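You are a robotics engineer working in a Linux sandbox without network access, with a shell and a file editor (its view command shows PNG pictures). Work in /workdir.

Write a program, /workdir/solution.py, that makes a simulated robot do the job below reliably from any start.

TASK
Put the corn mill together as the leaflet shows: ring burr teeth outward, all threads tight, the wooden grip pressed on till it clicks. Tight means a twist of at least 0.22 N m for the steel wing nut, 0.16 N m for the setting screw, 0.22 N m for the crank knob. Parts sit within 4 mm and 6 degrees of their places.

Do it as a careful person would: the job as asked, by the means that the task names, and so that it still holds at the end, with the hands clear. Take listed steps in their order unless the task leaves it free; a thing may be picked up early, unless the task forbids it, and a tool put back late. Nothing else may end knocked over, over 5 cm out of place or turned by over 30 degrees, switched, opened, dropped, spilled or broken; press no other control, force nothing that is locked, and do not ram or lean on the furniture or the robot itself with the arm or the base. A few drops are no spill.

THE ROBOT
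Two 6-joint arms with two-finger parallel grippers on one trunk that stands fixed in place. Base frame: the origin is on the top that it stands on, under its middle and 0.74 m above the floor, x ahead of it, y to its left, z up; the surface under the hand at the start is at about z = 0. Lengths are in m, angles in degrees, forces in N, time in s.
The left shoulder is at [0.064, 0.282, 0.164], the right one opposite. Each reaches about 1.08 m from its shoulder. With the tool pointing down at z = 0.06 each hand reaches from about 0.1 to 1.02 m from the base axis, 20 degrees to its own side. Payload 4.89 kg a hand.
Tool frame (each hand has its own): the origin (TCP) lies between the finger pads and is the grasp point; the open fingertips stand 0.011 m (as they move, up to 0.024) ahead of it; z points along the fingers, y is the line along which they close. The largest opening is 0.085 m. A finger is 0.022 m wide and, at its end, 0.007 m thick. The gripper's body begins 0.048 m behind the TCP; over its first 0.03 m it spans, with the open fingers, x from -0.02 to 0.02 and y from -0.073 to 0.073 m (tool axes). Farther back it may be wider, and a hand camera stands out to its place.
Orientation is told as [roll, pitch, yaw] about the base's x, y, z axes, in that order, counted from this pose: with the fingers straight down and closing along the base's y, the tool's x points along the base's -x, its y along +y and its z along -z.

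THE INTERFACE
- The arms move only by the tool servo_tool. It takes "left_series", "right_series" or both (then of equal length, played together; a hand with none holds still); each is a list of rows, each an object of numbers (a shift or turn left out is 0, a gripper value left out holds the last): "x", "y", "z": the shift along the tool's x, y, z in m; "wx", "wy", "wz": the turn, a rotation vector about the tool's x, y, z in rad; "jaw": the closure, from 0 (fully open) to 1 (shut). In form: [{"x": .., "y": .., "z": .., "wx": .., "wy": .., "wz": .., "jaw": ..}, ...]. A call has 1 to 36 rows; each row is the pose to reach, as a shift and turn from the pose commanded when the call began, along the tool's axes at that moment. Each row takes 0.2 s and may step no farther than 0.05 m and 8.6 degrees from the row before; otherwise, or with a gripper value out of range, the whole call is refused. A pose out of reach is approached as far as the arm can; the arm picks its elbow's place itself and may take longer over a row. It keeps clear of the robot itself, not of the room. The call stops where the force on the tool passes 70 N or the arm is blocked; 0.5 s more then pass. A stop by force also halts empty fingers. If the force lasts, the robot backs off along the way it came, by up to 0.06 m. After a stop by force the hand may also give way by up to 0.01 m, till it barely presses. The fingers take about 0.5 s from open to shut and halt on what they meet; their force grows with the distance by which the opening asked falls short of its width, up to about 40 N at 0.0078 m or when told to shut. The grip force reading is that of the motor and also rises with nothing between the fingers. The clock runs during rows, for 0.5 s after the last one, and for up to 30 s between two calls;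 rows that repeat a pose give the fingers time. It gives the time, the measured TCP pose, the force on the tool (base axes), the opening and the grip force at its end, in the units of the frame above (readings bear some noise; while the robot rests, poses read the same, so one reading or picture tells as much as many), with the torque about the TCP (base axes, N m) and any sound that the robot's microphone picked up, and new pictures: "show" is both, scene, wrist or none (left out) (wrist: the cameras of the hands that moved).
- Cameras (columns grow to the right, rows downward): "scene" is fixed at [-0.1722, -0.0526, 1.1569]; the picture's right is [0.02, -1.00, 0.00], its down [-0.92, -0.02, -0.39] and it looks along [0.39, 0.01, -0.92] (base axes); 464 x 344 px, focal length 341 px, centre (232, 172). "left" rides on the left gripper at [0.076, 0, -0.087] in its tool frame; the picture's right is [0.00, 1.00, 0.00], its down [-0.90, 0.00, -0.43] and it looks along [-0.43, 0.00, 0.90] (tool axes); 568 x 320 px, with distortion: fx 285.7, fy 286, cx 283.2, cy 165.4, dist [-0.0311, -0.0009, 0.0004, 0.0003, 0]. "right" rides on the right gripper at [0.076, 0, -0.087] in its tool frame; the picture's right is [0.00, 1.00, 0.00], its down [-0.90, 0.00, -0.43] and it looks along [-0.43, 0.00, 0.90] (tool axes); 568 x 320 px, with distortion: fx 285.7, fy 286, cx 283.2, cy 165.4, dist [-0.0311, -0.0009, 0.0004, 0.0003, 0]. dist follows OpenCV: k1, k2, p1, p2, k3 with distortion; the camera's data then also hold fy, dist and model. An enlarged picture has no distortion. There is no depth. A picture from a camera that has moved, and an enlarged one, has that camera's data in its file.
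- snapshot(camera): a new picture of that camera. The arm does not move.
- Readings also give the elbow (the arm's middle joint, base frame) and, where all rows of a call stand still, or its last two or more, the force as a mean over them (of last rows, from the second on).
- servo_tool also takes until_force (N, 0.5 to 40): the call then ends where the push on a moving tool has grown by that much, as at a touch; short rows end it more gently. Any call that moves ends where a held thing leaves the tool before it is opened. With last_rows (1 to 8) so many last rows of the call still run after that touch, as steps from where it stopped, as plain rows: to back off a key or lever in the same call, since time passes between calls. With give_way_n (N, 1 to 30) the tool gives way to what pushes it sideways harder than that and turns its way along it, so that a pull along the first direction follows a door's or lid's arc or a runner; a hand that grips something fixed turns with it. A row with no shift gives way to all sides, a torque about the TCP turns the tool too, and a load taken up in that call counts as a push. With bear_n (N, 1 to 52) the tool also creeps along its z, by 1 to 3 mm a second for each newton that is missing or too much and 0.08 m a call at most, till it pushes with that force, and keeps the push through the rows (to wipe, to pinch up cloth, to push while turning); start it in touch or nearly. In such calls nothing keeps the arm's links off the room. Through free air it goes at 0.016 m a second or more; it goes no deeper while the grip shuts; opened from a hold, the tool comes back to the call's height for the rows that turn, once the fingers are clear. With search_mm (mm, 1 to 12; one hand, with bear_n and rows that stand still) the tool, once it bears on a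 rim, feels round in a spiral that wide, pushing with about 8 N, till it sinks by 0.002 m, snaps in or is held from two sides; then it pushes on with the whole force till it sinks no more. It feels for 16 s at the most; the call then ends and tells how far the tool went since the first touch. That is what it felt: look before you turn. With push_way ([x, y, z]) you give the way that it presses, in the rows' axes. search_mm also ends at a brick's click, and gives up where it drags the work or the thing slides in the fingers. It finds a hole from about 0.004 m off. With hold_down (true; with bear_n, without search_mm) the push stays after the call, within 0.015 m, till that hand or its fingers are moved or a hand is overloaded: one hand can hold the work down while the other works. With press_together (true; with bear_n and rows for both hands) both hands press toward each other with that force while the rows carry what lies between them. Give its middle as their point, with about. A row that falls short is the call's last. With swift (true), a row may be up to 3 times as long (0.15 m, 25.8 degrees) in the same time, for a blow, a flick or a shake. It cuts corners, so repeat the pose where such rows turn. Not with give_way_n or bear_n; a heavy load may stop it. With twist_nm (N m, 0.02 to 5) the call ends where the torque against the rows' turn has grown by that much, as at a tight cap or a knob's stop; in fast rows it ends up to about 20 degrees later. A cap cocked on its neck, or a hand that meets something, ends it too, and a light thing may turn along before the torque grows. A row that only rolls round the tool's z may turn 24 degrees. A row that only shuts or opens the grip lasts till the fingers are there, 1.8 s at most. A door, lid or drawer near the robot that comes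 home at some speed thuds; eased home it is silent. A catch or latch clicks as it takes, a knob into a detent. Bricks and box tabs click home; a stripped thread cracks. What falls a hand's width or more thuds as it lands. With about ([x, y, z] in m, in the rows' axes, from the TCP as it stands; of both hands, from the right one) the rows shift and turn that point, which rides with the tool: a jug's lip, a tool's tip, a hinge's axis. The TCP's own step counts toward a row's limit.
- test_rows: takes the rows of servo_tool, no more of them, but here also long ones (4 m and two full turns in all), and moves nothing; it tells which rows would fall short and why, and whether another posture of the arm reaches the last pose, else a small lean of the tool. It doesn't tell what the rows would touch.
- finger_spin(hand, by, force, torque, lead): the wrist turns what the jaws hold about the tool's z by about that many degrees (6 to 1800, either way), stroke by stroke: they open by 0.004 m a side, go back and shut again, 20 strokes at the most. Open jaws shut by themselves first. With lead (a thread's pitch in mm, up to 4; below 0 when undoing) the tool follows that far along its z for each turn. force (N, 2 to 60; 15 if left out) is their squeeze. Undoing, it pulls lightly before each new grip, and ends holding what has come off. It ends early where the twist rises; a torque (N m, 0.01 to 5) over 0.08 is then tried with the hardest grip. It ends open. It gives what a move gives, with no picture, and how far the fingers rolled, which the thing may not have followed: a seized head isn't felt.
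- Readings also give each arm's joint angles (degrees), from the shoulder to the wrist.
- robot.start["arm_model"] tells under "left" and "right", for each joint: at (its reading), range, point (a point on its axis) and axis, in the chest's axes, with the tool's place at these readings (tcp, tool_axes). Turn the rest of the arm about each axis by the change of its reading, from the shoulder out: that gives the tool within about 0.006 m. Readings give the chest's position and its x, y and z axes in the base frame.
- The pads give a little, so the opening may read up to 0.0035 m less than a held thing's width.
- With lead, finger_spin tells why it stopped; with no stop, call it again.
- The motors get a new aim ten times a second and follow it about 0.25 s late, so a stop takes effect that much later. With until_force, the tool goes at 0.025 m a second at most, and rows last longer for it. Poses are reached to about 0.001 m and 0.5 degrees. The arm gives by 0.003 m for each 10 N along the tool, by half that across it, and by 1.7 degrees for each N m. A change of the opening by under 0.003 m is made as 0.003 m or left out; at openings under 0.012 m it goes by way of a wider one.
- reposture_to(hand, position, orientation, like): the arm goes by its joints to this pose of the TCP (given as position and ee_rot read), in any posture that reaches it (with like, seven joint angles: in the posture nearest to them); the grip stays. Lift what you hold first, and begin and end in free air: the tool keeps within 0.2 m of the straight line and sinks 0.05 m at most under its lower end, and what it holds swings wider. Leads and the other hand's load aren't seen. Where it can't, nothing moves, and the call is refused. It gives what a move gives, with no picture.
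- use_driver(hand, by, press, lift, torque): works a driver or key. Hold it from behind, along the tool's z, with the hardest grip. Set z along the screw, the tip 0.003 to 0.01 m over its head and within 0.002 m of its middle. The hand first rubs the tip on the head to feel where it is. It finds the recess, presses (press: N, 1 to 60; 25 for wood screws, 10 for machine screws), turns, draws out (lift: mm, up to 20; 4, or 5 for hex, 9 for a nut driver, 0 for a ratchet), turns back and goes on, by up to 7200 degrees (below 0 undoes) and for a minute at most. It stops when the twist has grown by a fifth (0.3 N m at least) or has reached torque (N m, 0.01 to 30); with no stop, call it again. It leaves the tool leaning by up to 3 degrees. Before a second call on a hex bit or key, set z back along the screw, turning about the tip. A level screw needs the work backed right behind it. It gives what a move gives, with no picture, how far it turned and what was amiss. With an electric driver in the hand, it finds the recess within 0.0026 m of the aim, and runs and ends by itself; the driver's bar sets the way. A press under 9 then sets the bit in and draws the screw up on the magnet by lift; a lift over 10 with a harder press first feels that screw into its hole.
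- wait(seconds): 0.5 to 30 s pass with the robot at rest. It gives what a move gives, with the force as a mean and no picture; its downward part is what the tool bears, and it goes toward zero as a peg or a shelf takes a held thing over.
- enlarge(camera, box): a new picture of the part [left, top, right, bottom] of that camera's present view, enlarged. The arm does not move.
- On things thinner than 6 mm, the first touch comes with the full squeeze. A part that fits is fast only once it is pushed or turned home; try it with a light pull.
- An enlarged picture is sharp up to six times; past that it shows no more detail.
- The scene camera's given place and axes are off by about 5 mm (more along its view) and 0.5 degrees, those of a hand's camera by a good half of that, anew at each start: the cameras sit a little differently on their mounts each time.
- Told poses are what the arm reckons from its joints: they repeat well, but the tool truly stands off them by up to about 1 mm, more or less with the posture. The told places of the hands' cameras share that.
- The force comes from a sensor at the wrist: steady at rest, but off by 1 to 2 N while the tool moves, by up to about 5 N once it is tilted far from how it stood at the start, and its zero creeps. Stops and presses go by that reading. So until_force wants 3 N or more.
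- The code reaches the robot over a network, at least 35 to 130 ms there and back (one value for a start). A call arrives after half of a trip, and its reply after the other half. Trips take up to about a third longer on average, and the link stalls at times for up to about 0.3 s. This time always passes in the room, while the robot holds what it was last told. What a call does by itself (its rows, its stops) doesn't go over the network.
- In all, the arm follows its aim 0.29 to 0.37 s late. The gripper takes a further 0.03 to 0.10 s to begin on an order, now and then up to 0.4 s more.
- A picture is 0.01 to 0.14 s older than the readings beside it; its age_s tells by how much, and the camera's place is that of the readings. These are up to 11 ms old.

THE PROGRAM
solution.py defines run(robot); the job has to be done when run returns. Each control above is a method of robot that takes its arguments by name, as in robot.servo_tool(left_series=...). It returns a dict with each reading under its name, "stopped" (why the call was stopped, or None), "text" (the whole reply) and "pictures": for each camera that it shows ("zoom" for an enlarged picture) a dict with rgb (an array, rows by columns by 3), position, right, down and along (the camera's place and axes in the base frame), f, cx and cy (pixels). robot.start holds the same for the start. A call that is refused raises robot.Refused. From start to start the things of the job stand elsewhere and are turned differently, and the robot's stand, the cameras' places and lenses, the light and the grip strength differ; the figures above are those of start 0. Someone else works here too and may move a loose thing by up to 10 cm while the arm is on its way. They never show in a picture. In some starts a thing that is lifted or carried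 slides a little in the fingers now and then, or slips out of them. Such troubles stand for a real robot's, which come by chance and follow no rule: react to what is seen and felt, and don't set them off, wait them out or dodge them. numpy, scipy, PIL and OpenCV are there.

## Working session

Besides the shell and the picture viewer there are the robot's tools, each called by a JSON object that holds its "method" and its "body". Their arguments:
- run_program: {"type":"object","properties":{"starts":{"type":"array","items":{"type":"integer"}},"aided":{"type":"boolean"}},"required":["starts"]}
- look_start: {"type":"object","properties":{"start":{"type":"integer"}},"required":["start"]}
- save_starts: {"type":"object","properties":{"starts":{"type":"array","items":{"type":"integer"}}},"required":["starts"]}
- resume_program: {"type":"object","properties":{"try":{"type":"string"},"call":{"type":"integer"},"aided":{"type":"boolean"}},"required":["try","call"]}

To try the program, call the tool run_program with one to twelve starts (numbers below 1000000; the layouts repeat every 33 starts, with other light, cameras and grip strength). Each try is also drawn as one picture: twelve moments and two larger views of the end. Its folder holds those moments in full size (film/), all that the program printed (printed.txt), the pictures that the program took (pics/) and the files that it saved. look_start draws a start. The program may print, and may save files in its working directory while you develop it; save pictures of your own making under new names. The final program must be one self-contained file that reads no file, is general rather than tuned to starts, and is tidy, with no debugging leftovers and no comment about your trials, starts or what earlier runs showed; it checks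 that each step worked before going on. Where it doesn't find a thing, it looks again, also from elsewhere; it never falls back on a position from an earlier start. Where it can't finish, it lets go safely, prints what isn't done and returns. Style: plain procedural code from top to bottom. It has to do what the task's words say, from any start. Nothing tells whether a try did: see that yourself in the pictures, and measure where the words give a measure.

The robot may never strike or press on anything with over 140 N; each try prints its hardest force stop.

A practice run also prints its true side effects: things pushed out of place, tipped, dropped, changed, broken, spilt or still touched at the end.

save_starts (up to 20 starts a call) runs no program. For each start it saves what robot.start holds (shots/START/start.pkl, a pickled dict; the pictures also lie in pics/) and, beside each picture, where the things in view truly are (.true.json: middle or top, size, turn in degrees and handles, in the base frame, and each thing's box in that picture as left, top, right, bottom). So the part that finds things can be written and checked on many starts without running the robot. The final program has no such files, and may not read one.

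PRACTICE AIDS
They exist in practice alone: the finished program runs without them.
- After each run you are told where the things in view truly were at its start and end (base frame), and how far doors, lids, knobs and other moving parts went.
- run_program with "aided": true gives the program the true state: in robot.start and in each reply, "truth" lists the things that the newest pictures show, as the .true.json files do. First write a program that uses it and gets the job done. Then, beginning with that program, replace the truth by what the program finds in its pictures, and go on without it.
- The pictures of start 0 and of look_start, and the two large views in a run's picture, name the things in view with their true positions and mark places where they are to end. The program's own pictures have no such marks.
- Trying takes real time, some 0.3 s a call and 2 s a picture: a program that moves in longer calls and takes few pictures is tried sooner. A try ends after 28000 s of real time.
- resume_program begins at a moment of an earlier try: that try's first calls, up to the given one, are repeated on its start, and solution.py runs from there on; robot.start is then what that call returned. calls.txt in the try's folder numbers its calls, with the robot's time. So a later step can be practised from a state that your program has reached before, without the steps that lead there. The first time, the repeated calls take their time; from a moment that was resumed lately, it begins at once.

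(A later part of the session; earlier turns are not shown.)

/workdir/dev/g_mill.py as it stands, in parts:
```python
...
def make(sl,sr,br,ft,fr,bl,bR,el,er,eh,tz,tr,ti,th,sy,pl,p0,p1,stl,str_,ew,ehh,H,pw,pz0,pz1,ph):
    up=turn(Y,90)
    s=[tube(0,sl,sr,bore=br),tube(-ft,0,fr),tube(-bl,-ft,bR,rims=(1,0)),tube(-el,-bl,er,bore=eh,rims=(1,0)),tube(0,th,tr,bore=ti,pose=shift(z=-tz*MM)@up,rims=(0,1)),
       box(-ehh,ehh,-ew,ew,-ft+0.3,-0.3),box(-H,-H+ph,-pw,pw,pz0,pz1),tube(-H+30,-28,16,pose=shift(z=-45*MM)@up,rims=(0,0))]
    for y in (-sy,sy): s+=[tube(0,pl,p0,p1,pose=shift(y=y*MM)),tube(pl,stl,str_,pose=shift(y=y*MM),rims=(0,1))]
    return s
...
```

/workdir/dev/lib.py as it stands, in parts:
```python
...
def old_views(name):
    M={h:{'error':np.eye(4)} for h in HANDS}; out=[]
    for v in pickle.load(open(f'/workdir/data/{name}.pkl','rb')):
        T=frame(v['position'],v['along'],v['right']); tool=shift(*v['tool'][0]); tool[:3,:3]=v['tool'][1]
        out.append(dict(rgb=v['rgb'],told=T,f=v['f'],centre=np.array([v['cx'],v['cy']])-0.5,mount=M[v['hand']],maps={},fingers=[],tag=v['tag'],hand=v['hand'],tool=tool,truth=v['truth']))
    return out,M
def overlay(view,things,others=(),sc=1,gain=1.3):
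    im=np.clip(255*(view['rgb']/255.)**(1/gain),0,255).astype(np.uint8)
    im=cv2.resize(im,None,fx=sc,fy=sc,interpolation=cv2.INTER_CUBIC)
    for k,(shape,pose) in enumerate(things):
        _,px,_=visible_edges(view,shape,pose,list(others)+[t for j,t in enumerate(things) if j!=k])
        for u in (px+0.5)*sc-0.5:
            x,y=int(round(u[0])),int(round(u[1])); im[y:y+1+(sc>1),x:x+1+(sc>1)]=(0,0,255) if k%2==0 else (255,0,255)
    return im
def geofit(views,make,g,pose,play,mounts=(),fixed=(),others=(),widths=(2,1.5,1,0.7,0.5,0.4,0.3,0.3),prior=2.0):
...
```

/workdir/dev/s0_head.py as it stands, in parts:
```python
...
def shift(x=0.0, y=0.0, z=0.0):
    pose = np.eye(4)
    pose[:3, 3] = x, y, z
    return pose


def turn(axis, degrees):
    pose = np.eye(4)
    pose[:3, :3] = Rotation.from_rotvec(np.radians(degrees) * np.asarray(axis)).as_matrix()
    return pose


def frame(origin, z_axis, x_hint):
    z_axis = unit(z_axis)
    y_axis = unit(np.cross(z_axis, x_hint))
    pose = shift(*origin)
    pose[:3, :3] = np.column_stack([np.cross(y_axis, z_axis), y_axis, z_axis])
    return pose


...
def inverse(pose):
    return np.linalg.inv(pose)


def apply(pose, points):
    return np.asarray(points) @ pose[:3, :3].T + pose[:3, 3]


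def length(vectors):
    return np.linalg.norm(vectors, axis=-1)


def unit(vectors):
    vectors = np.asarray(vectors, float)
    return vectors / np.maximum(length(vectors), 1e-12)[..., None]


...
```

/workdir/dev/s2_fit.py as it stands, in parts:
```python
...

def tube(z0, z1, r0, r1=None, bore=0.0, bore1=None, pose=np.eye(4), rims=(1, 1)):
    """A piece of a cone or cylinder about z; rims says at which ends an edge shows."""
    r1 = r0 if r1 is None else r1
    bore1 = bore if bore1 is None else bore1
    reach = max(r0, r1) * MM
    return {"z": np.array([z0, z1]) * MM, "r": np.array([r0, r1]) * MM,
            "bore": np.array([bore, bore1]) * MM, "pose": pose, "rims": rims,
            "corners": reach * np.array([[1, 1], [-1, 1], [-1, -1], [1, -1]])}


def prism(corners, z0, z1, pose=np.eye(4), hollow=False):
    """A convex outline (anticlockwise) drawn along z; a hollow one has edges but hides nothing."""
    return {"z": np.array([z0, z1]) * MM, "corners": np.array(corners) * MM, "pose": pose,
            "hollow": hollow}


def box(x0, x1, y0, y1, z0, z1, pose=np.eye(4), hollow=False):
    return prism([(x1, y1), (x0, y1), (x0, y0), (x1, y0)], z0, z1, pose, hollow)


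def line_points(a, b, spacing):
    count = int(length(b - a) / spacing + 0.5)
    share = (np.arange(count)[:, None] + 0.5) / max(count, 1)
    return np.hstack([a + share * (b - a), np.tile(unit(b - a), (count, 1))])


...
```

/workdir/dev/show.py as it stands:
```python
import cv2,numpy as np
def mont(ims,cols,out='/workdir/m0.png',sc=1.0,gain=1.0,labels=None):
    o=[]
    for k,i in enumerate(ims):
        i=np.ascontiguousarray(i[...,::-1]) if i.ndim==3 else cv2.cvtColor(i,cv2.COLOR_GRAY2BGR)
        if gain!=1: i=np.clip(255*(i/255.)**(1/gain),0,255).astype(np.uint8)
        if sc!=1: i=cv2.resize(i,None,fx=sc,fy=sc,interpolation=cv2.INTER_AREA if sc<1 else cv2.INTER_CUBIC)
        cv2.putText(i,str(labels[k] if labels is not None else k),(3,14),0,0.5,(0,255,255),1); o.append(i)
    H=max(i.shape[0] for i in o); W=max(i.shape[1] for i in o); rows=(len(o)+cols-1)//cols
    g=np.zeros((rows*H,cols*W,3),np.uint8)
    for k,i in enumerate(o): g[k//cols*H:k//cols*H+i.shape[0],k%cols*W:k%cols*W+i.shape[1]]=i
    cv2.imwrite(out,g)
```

View /workdir/m0.png

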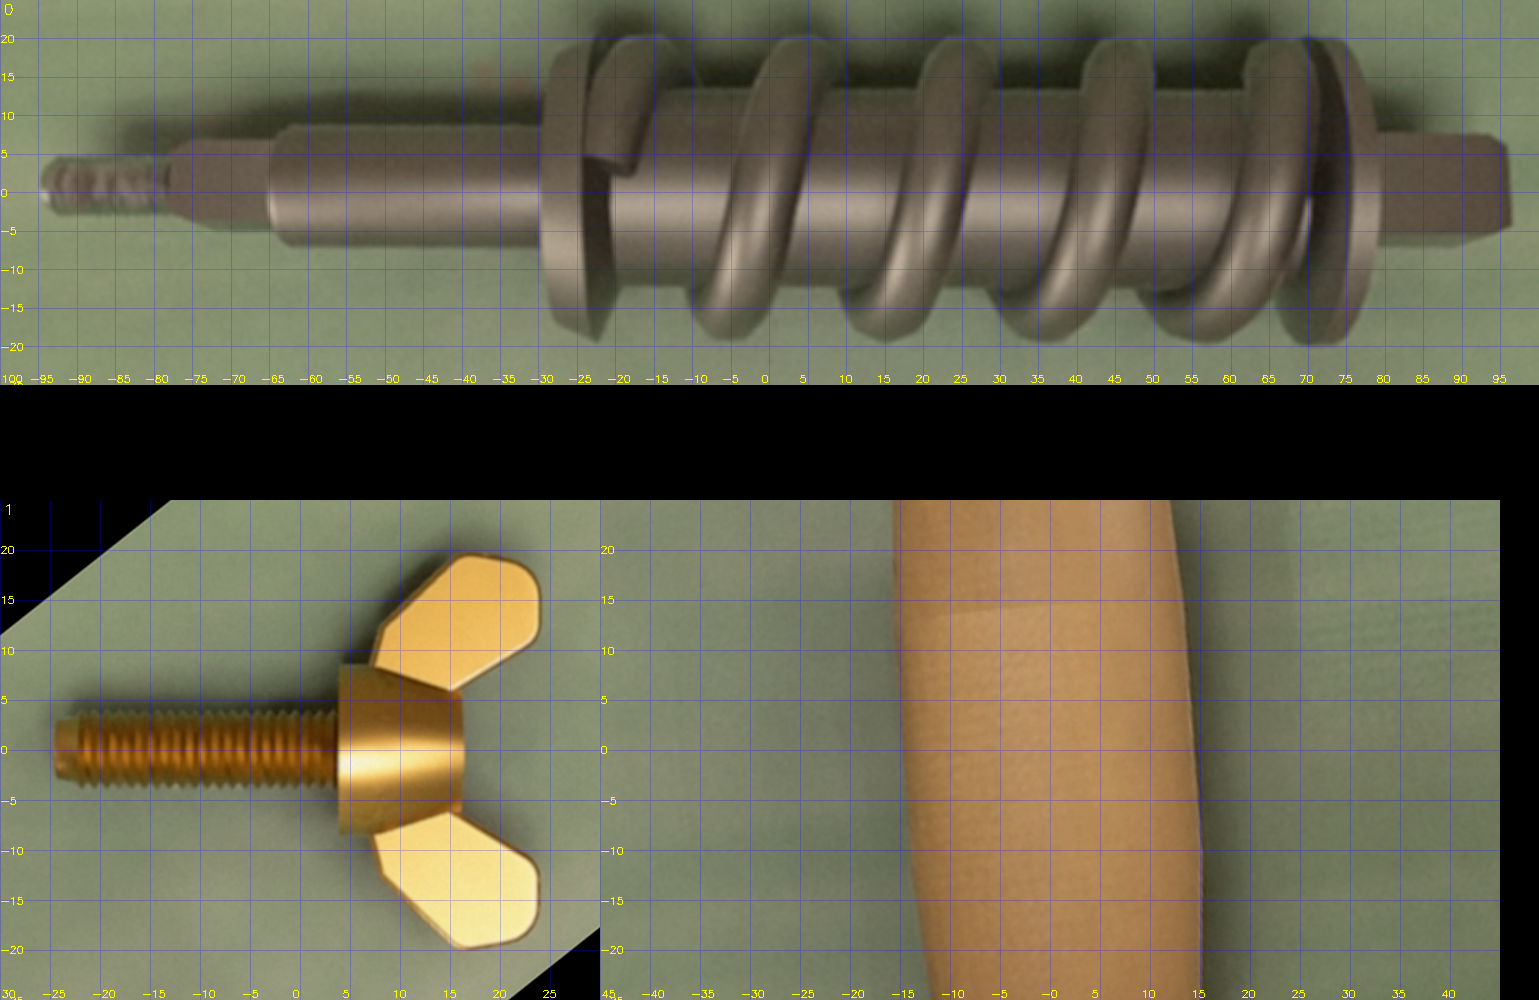

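```bash
cd /workdir/dev; cat > g_parts.py <<'E'
from lib import *
import json,glob
print(sorted({(t['name'][-5:],tuple(t['foot_top_z'])) for f in glob.glob('../shots/*/pics/*.true.json') for t in json.load(open(f))['things'] if t['name'] in('mill auger','setting screw')}))
V,M=old_views('geo0'); M0,T=pickle.load(open('../data/cal0.pkl','rb'))
for h in M: M[h]['error']=M0[h]['error']
ims=[]
def do(tag,make,g,T,play,fixed=(),reach=3):
    vs=[v for v in V if v['tag']==tag]; print(tag)
    T,q=fit(vs,make(**g),T,play,reach=reach)
    g,T=geofit(vs,make,g,T,play,fixed=fixed,widths=(1.5,1,.7,.5,.4,.3,.2,.2))
    ims.extend(overlay(v,[(make(**g),T)]) for v in vs[:2])
flat=[3,3,0,0,0,5]
def on(x,y,yaw): return shift(x,y,0)@turn(Z,yaw)
do('ring',lambda R,r,h:[tube(0,h,R,bore=r)],dict(R=46,r=26.3,h=8.5),on(.256,-.049,0),flat)
do('hub',lambda R,h,r,H:[tube(0,h,R),tube(h,H,r)],dict(R=46,r=15,h=8,H=27),on(.09,-.17,0),flat)
do('yoke',lambda w,l,t,r,b,H,sy,hr:[box(-w,w,-l,l,0,t),tube(t,H,r,bore=b)]+[tube(t-.01,t,hr,pose=shift(y=s*sy*MM),rims=(0,1)) for s in(-1,1)],dict(w=14,l=74,t=7,r=11,b=4.5,H=19,sy=62,hr=4),on(.395,-.14,33),flat)
do('block',lambda w,h,r:[box(-w,w,-w,w,0,h),tube(h-.01,h,r,rims=(0,1))],dict(w=30,h=36,r=5),on(.373,-.296,1),flat)
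do('crank',lambda R,H,s,L,r,h,aw,a0,a1,pr,ph:[tube(0,H,R),box(-s,s,-s,s,H,H,hollow=True),tube(0,h,r,pose=shift(-L*MM)),tube(h,ph,pr,pose=shift(-L*MM)),box(-L,0,-aw,aw,a0,a1)],dict(R=16,H=14,s=6,L=96,r=13,h=14,aw=8,a0=1,a1=12,pr=4.5,ph=60),on(.211,.255,57)@shift(.0465),flat,reach=5)
do('hopper',lambda R,Ri,H,h1,r1,h0,rn,rb,hb:[tube(h1,H,R,bore=Ri),tube(h0,h1,r1,R,bore=r1-4,bore1=Ri,rims=(0,0)),tube(0,h0,rn,rims=(1,0)),tube(h0-3,hb,r1,bore=rb)],dict(R=60,Ri=56.5,H=90,h1=78,r1=27,h0=18,rn=24.5,rb=21,hb=18),on(.529,.355,0),flat)
def knob(R,d,r,h0,H,b,br): return [tube(h0,H,R,bore=b),tube(0,h0,br,rims=(1,0))]+[tube(h0,H-1,r,pose=turn(Z,a)@shift(d*MM)) for a in(0,120,240)]
best=max(range(0,120,10),key=lambda a:fit([V[37]],knob(11.5,13.5,6.5,7,20,4,9),on(.445,.133,a),flat,reach=4)[1]); print(best)
do('knob',knob,dict(R=11.5,d=13.5,r=6.5,h0=7,H=20,b=4,br=9),fit([V[37]],knob(11.5,13.5,6.5,7,20,4,9),on(.445,.133,best),flat,reach=4)[0],flat)
def nut(r0,r1,h,b,t,k,z0):
    w=np.array([(7,3),(12.5,4.3),(20,12),(19,18),(15,20),(11,19.5),(5,10)])*k+[0,z0]
    return [tube(0,2,r0,rims=(1,0)),tube(2,h,r0,r1,bore=b,rims=(0,1))]+[prism(w,-t,t,turn(Z,a)@turn(X,90)) for a in(0,180)]
do('nut',nut,dict(r0=7.5,r1=6,h=10,b=3,t=1.6,k=.85,z0=0.5),on(.232,.05,72),flat)
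def screw(r0,r1,h,t,k,z0,L,sr):
    w=np.array([(7,3),(12.5,4.3),(20,12),(19,18),(15,20),(11,19.5),(5,10)])*k+[0,z0]
    return [tube(-L,0,sr,rims=(1,0)),tube(0,3,r0,rims=(1,0)),tube(3,h,r0,r1,rims=(0,1))]+[prism(w,-t,t,turn(Z,a)@turn(X,90)) for a in(0,180)]
R=turn(Z,-128)
do('screw',screw,dict(r0=8.5,r1=6,h=12,t=1.8,k=1,z0=0,L=28.3,sr=3.6),frame([.376,-.384,.0085],R[:3,0],R[:3,1])@shift(z=.004),[3,1,3,3,5,3])
R=turn(Z,-93)
def auger(tl,tr,s,sl,jr,jl,R,c0,cr,c1,c2,S,Sl): return [tube(-tl,-sl-3,tr,rims=(1,0)),box(-s,s,-s,s,-sl,-jl),tube(-jl,0,jr,rims=(1,0)),tube(0,c0,R-2,R),tube(c0,c1,cr,rims=(0,0)),tube(c1,c2,R),box(-S,S,-S,S,c2,Sl)]
do('auger',auger,dict(tl=67,tr=3.7,s=5.5,sl=47,jr=8,jl=36,R=20.5,c0=6,cr=13,c1=98,c2=103,S=7,Sl=121),frame([.503,-.059,.0205],R[:3,0],Z)@shift(z=-.028),[0.3,3,3,3,0,10])
def grip(r0,r1,r2,r3,L): return [tube(0,25,r0,r1,bore=5,rims=(1,0)),tube(25,48,r1,r2,rims=(0,0)),tube(48,L-5,r2,r3,rims=(0,0)),tube(L-5,L,r3,8.5,rims=(0,1))]
for a in (172,-8):
    R=turn(Z,a); do('grip',grip,dict(r0=12,r1=14.3,r2=14.3,r3=13,L=71),frame([.305,.485,.0145],R[:3,0],Z)@shift(z=-.0355),[0.3,3,3,3,0,0])
mont(ims[:12],3); mont(ims[12:],3,out='/workdir/m1.png')
E
time python3 g_parts.py
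```

```text
[('auger', (-0.003, 0.043)), ('screw', (-0.005, 0.022)), ('screw', (-0.005, 0.027)), ('screw', (0.0, 0.017)), ('screw', (0.008, 0.056)), ('screw', (0.009, 0.026))]
ring
{'R': 45.9, 'r': 26.8, 'h': 9.06}
found [0.85, 0.8] at [ 0.256  -0.0488  0.    ] x [ 1.     -0.0001  0.    ] z [-0. -0.  1.]
hub
{'R': 45.85, 'r': 14.84, 'h': 7.2, 'H': 27.09}
found [0.96, 0.96] at [ 0.0906 -0.1702  0.    ] x [1.     0.0003 0.    ] z [-0. -0.  1.]
yoke
{'w': 13.96, 'l': 73.71, 't': 7.41, 'r': 10.92, 'b': 5.47, 'H': 18.72, 'sy': 61.88, 'hr': 3.63}
found [0.96, 0.88] at [ 0.3958 -0.1395  0.    ] x [ 0.839   0.5441 -0.    ] z [ 0. -0.  1.]
block
{'w': 29.93, 'h': 35.87, 'r': 4.88}
found [0.94, 0.91] at [ 0.3731 -0.2958  0.    ] x [0.9999 0.0167 0.    ] z [-0.  0.  1.]
crank
{'R': 15.99, 'H': 13.64, 's': 5.51, 'L': 95.04, 'r': 13.97, 'h': 13.39, 'aw': 5.66, 'a0': -1.72, 'a1': 11.19, 'pr': 4.92, 'ph': 57.42}
found [0.83, 0.92, 0.82] at [ 0.2365  0.2943 -0.    ] x [0.538  0.8429 0.    ] z [-0. -0.  1.]
hopper
{'R': 60.06, 'Ri': 56.22, 'H': 89.84, 'h1': 77.71, 'r1': 23.88, 'h0': 15.05, 'rn': 22.35, 'rb': 20.02, 'hb': 18.19}
found [0.91, 0.84] at [ 0.5295  0.3549 -0.    ] x [1.     0.0002 0.    ] z [-0.  0.  1.]
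90
knob
{'R': 10.99, 'd': 12.51, 'r': 6.86, 'h0': 5.89, 'H': 19.75, 'b': 4.23, 'br': 9.08}
found [0.79, 0.7] at [ 0.4418  0.1338 -0.    ] x [-0.2054  0.9787  0.    ] z [ 0. -0.  1.]
nut
{'r0': 7.08, 'r1': 6.84, 'h': 8.63, 'b': 3.26, 't': 1.6, 'k': 0.86, 'z0': -0.15}
found [0.72, 0.59] at [ 0.2322  0.0497 -0.    ] x [ 0.3119  0.9501 -0.    ] z [0. 0. 1.]
screw
{'r0': 8.45, 'r1': 5.75, 'h': 12.15, 't': 1.8, 'k': 0.99, 'z0': 0.05, 'L': 27.72, 'sr': 3.3}
found [0.79, 0.79] at [ 0.3737 -0.3871  0.0086] x [ 0.7885 -0.6149  0.0135] z [-0.615  -0.7885  0.0043]
auger
{'tl': 65.63, 'tr': 3.77, 's': 5.19, 'sl': 48.85, 'jr': 7.99, 'jl': 35.73, 'R': 19.99, 'c0': 5.04, 'cr': 12.94, 'c1': 96.63, 'c2': 99.75, 'S': 6.4, 'Sl': 120.86}
found [0.69, 0.7] at [ 0.5052 -0.0317  0.0198] x [ 0.1536 -0.0086  0.9881] z [-0.0566 -0.9984  0.0001]
grip
{'r0': 12.52, 'r1': 14.51, 'r2': 14.58, 'r3': 13.57, 'L': 71.19}
found [0.85, 0.95, 0.87] at [0.3413 0.4827 0.0145] x [ 0. -0.  1.] z [-0.9978  0.0659  0.    ]
grip
{'r0': 13.42, 'r1': 14.64, 'r2': 14.38, 'r3': 12.8, 'L': 71.33}
found [0.64, 0.74, 0.64] at [0.2711 0.4873 0.0145] x [-0.  0.  1.] z [ 0.9978 -0.0657  0.    ]
real	0m4.985s
user	0m4.999s
sys	0m0.169s
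```

View /workdir/m0.png

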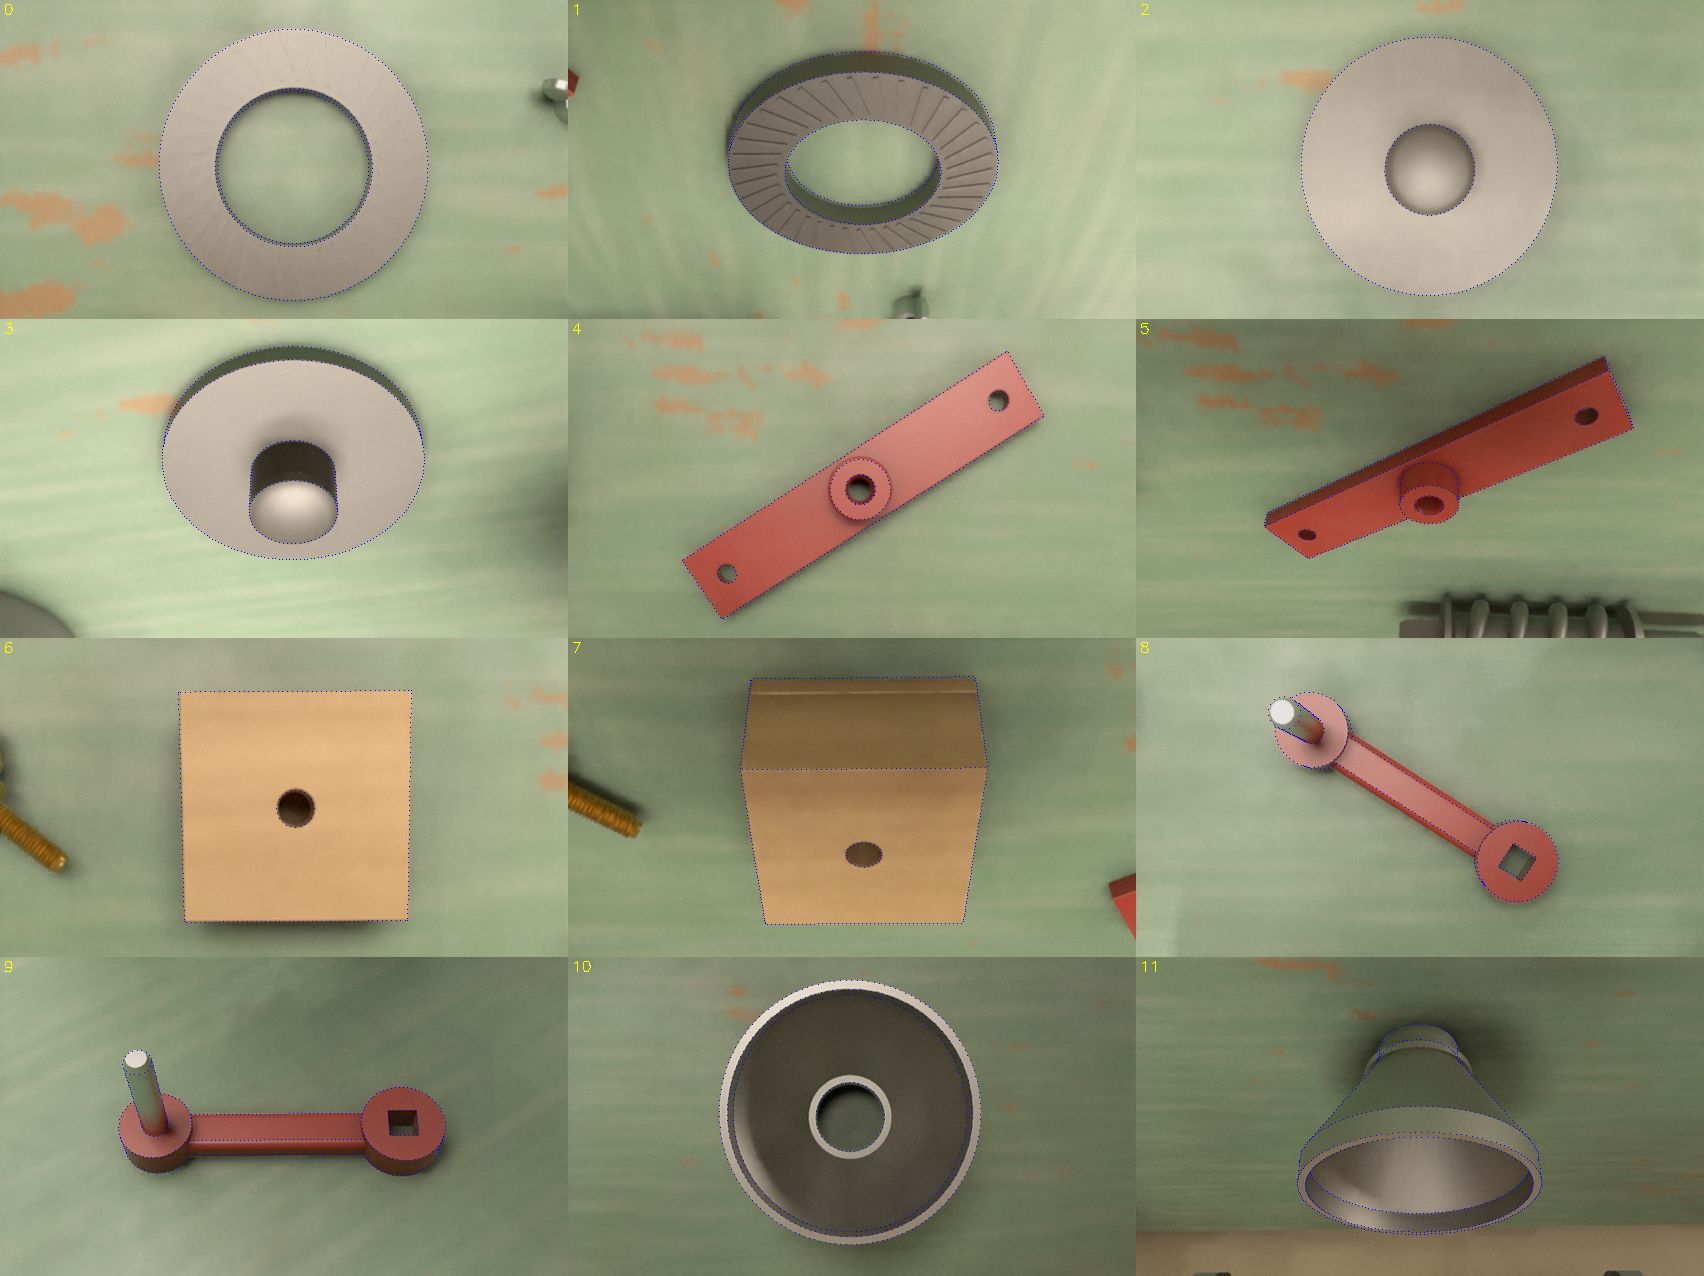

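View /workdir/m1.png

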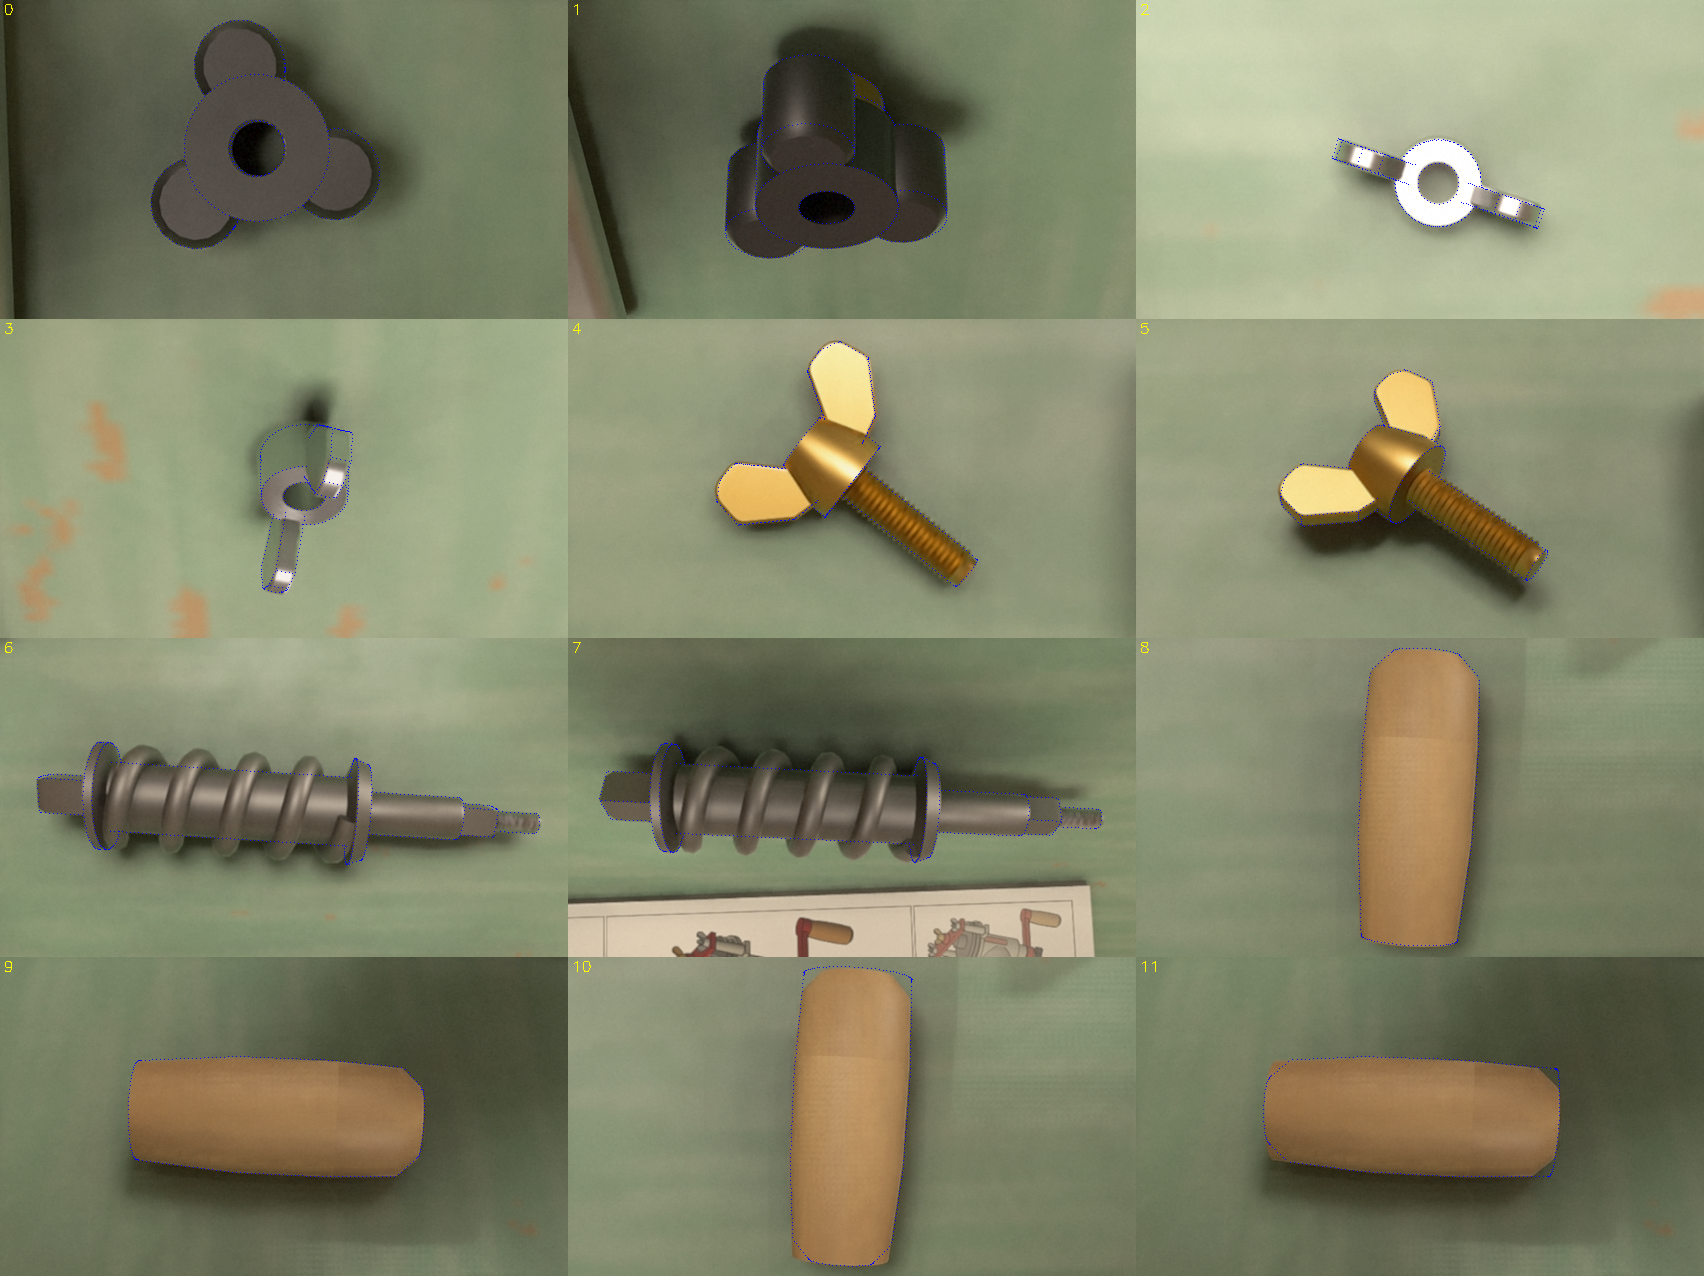

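```bash
cd /workdir/dev; python3 - <<'E'
s=open('s2_fit.py').read()
a=s.index('def tube('); b=s.index('def line_points')
prims=s[a:b]
open('s2_fit.py','w').write(s[:a]+s[b:])
open('s1_shapes.py','w').write('''# ---------------------------------------------------------------- shapes

'''+prims+'''def wings(scale, half_thickness):
    outline = scale * np.array([(7, 3), (12.5, 4.3), (20, 12), (19, 18), (15, 20), (11, 19.5), (5, 10)])
    return [prism(outline, -half_thickness, half_thickness, turn(Z, side) @ turn(X, 90))
            for side in (0, 180)]


# The mill's frame lies in the face of its flange, z along the axis toward the burr end, x up.
# A part's frame lies in the face that goes on first, z pointing away from the mill.
AXIS_HEIGHT = 135 * MM
STUDS = (shift(y=-62 * MM), shift(y=62 * MM))
THROAT = shift(z=-56.6 * MM) @ turn(Y, 90)
CRANK_PIN = shift(x=-95 * MM)
SHAPES = {
    "mill": [tube(0, 9.4, 25.3, bore=22.3), tube(-7, 0, 49.8), tube(-99.7, -7, 27, rims=(1, 0)),
             tube(-122.6, -99.7, 16.7, bore=9, rims=(1, 0)),
             tube(0, 52.1, 30, bore=25.7, pose=THROAT, rims=(0, 1)),
             box(-10, 10, -72, 72, -6.7, -0.3), box(-133.2, -125.2, -53.7, 53.7, -104.3, 13),
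             tube(-103, -28, 16, pose=shift(z=-45 * MM) @ turn(Y, 90), rims=(0, 0)),
             *[tube(0, 50.4, 7.9, 6.9, pose=stud) for stud in STUDS],
             *[tube(50.4, 76, 2.7, pose=stud, rims=(0, 1)) for stud in STUDS]],
    "ring": [tube(0, 9, 45.9, bore=26.8)],
    "auger": [tube(-65.6, -49, 3.8, rims=(1, 0)), box(-5.2, 5.2, -5.2, 5.2, -47, -35.7),
              tube(-35.7, 0, 8, rims=(1, 0)), tube(0, 5, 18, 20), tube(5, 96.6, 13, rims=(0, 0)),
              tube(96.6, 100, 20), box(-6.8, 6.8, -6.8, 6.8, 100, 121)],
    "hub": [tube(0, 7.2, 45.9), tube(7.2, 27.1, 14.9)],
    "yoke": [box(-14, 14, -73.8, 73.8, 0, 7.5), tube(7.5, 18.8, 11, bore=5.5),
             *[tube(7.49, 7.5, 3.65, pose=stud, rims=(0, 1)) for stud in STUDS]],
    "nut": [tube(0, 8.7, 7.2, 6.85, bore=3.25), *wings(0.86, 1.6)],
    "screw": [tube(-28, 0, 3.4, rims=(1, 0)), tube(0, 3, 8.45, rims=(1, 0)),
              tube(3, 12.1, 8.45, 5.8, rims=(0, 1)), *wings(1.0, 1.8)],
    "crank": [tube(0, 13.7, 16), box(-5.5, 5.5, -5.5, 5.5, 13.7, 13.7, hollow=True),
              box(-95, 0, -7.5, 7.5, 2, 10), tube(0, 13.5, 14, pose=CRANK_PIN),
              tube(13.5, 58, 4.9, pose=CRANK_PIN)],
    "knob": [tube(0, 6, 9, rims=(1, 0)), tube(6, 19.8, 11, bore=4.2),
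             *[tube(6, 18.8, 6.9, pose=turn(Z, lobe) @ shift(x=12.5 * MM)) for lobe in (0, 120, 240)]],
    "grip": [tube(0, 25, 12.5, 14.5, bore=5.5, rims=(1, 0)), tube(25, 48, 14.5, rims=(0, 0)),
             tube(48, 66, 14.5, 13.6, rims=(0, 0)), tube(66, 71.1, 13.6, 8.5, rims=(0, 1))],
    "hopper": [tube(0, 15, 22.4, bore=20, rims=(1, 0)), tube(15, 18, 24, bore=20, rims=(0, 1)),
               tube(18, 77.7, 26, 60, bore=24, bore1=56.2, rims=(0, 0)), tube(77.7, 90, 60, bore=56.2)],
    "block": [box(-30, 30, -30, 30, 0, 36), tube(35.99, 36, 4.9, rims=(0, 1))],
    "leaflet": [prism([(-96, 0), (96, 0), (42, 265)], -210, 210, turn(X, 90))],
}


def shape_of(name):
    return SHAPES[kind_of(name)]


def kind_of(name):
    return name.split()[0]


def fingertip(opening):
    """How far (m) the fingertips stand ahead of the TCP at this opening (m)."""
    return (np.sqrt(57.15 ** 2 - (opening / MM / 2 - 4.9) ** 2) - 43) * 0.95 * MM + 11 * MM


def finger_shape(opening):
    inner, tip = opening / MM / 2, fingertip(opening) / MM
    pad = [(inner, tip), (inner, tip - 40), (inner + 24, tip - 40), (inner + 7, tip)]
    across = turn(Z, 90) @ turn(X, 90)
    return [solid for side in (0, 180) for solid in (
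        prism(pad, -11, 11, turn(Z, side) @ across),
        box(-20, 20, inner, inner + 31, -78, tip - 38, turn(Z, side)))]


def distance_to(points, shape, pose):
    """Roughly how far points lie outside a shape (below 0: inside)."""
    nearest = np.full(points.shape[:-1], np.inf)
    for solid in shape:
        local, z = apply(inverse(pose @ solid["pose"]), points), solid["z"]
        if "r" in solid:
            radius = length(local[..., :2])
            aside = radius - np.interp(local[..., 2], z, solid["r"])
            if solid["bore"].any():
                aside = np.maximum(aside, np.interp(local[..., 2], z, solid["bore"]) - radius)
        else:
            normals = unit(np.roll(solid["corners"], -1, axis=0) - solid["corners"])[:, ::-1] * [1, -1]
            aside = (local[..., :2] @ normals.T - (normals * solid["corners"]).sum(1)).max(-1)
        beyond = np.maximum(z[0] - local[..., 2], local[..., 2] - z[1])
        nearest = np.minimum(nearest, np.hypot(aside.clip(0), beyond.clip(0))
                             + np.maximum(aside, beyond).clip(max=0))
    return nearest


''')
E
python3 - <<'E'
import pickle,numpy as np,sys
sys.path.insert(0,'/workdir/dev')
from rect import tri
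from show import mont
import cv2
np.set_printoptions(precision=3,suppress=True)
ims=[]
for s in (15,3,48,36,19,10):
    v=pickle.load(open(f'/workdir/shots/{s}/start.pkl','rb'))['pictures']['scene']
    def pr(P):
        d=np.array(P)-v['position']; return np.array([v['cx']+v['f']*d@v['right']/(d@v['along']),v['cy']+v['f']*d@v['down']/(d@v['along'])])
    im=cv2.resize(v['rgb'],None,fx=3,fy=3,interpolation=cv2.INTER_CUBIC)
    for x in (-0.1,-0.05,0,0.05,0.1):
        for z in (0,0.05,0.1,0.15,0.2,0.25,0.3):
            cv2.circle(im,tuple(map(int,pr([x,0,z])*3)),2,(255,255,0) if x else (255,0,255),-1)
    c=(pr([0,0,0.12])*3).astype(int); im=cv2.copyMakeBorder(im,300,300,300,300,0); ims.append(im[c[1]+300-200:c[1]+300+200,c[0]+300-200:c[0]+300+200])
mont(ims,3,gain=1.5)
E
```

```text
(no output)
```

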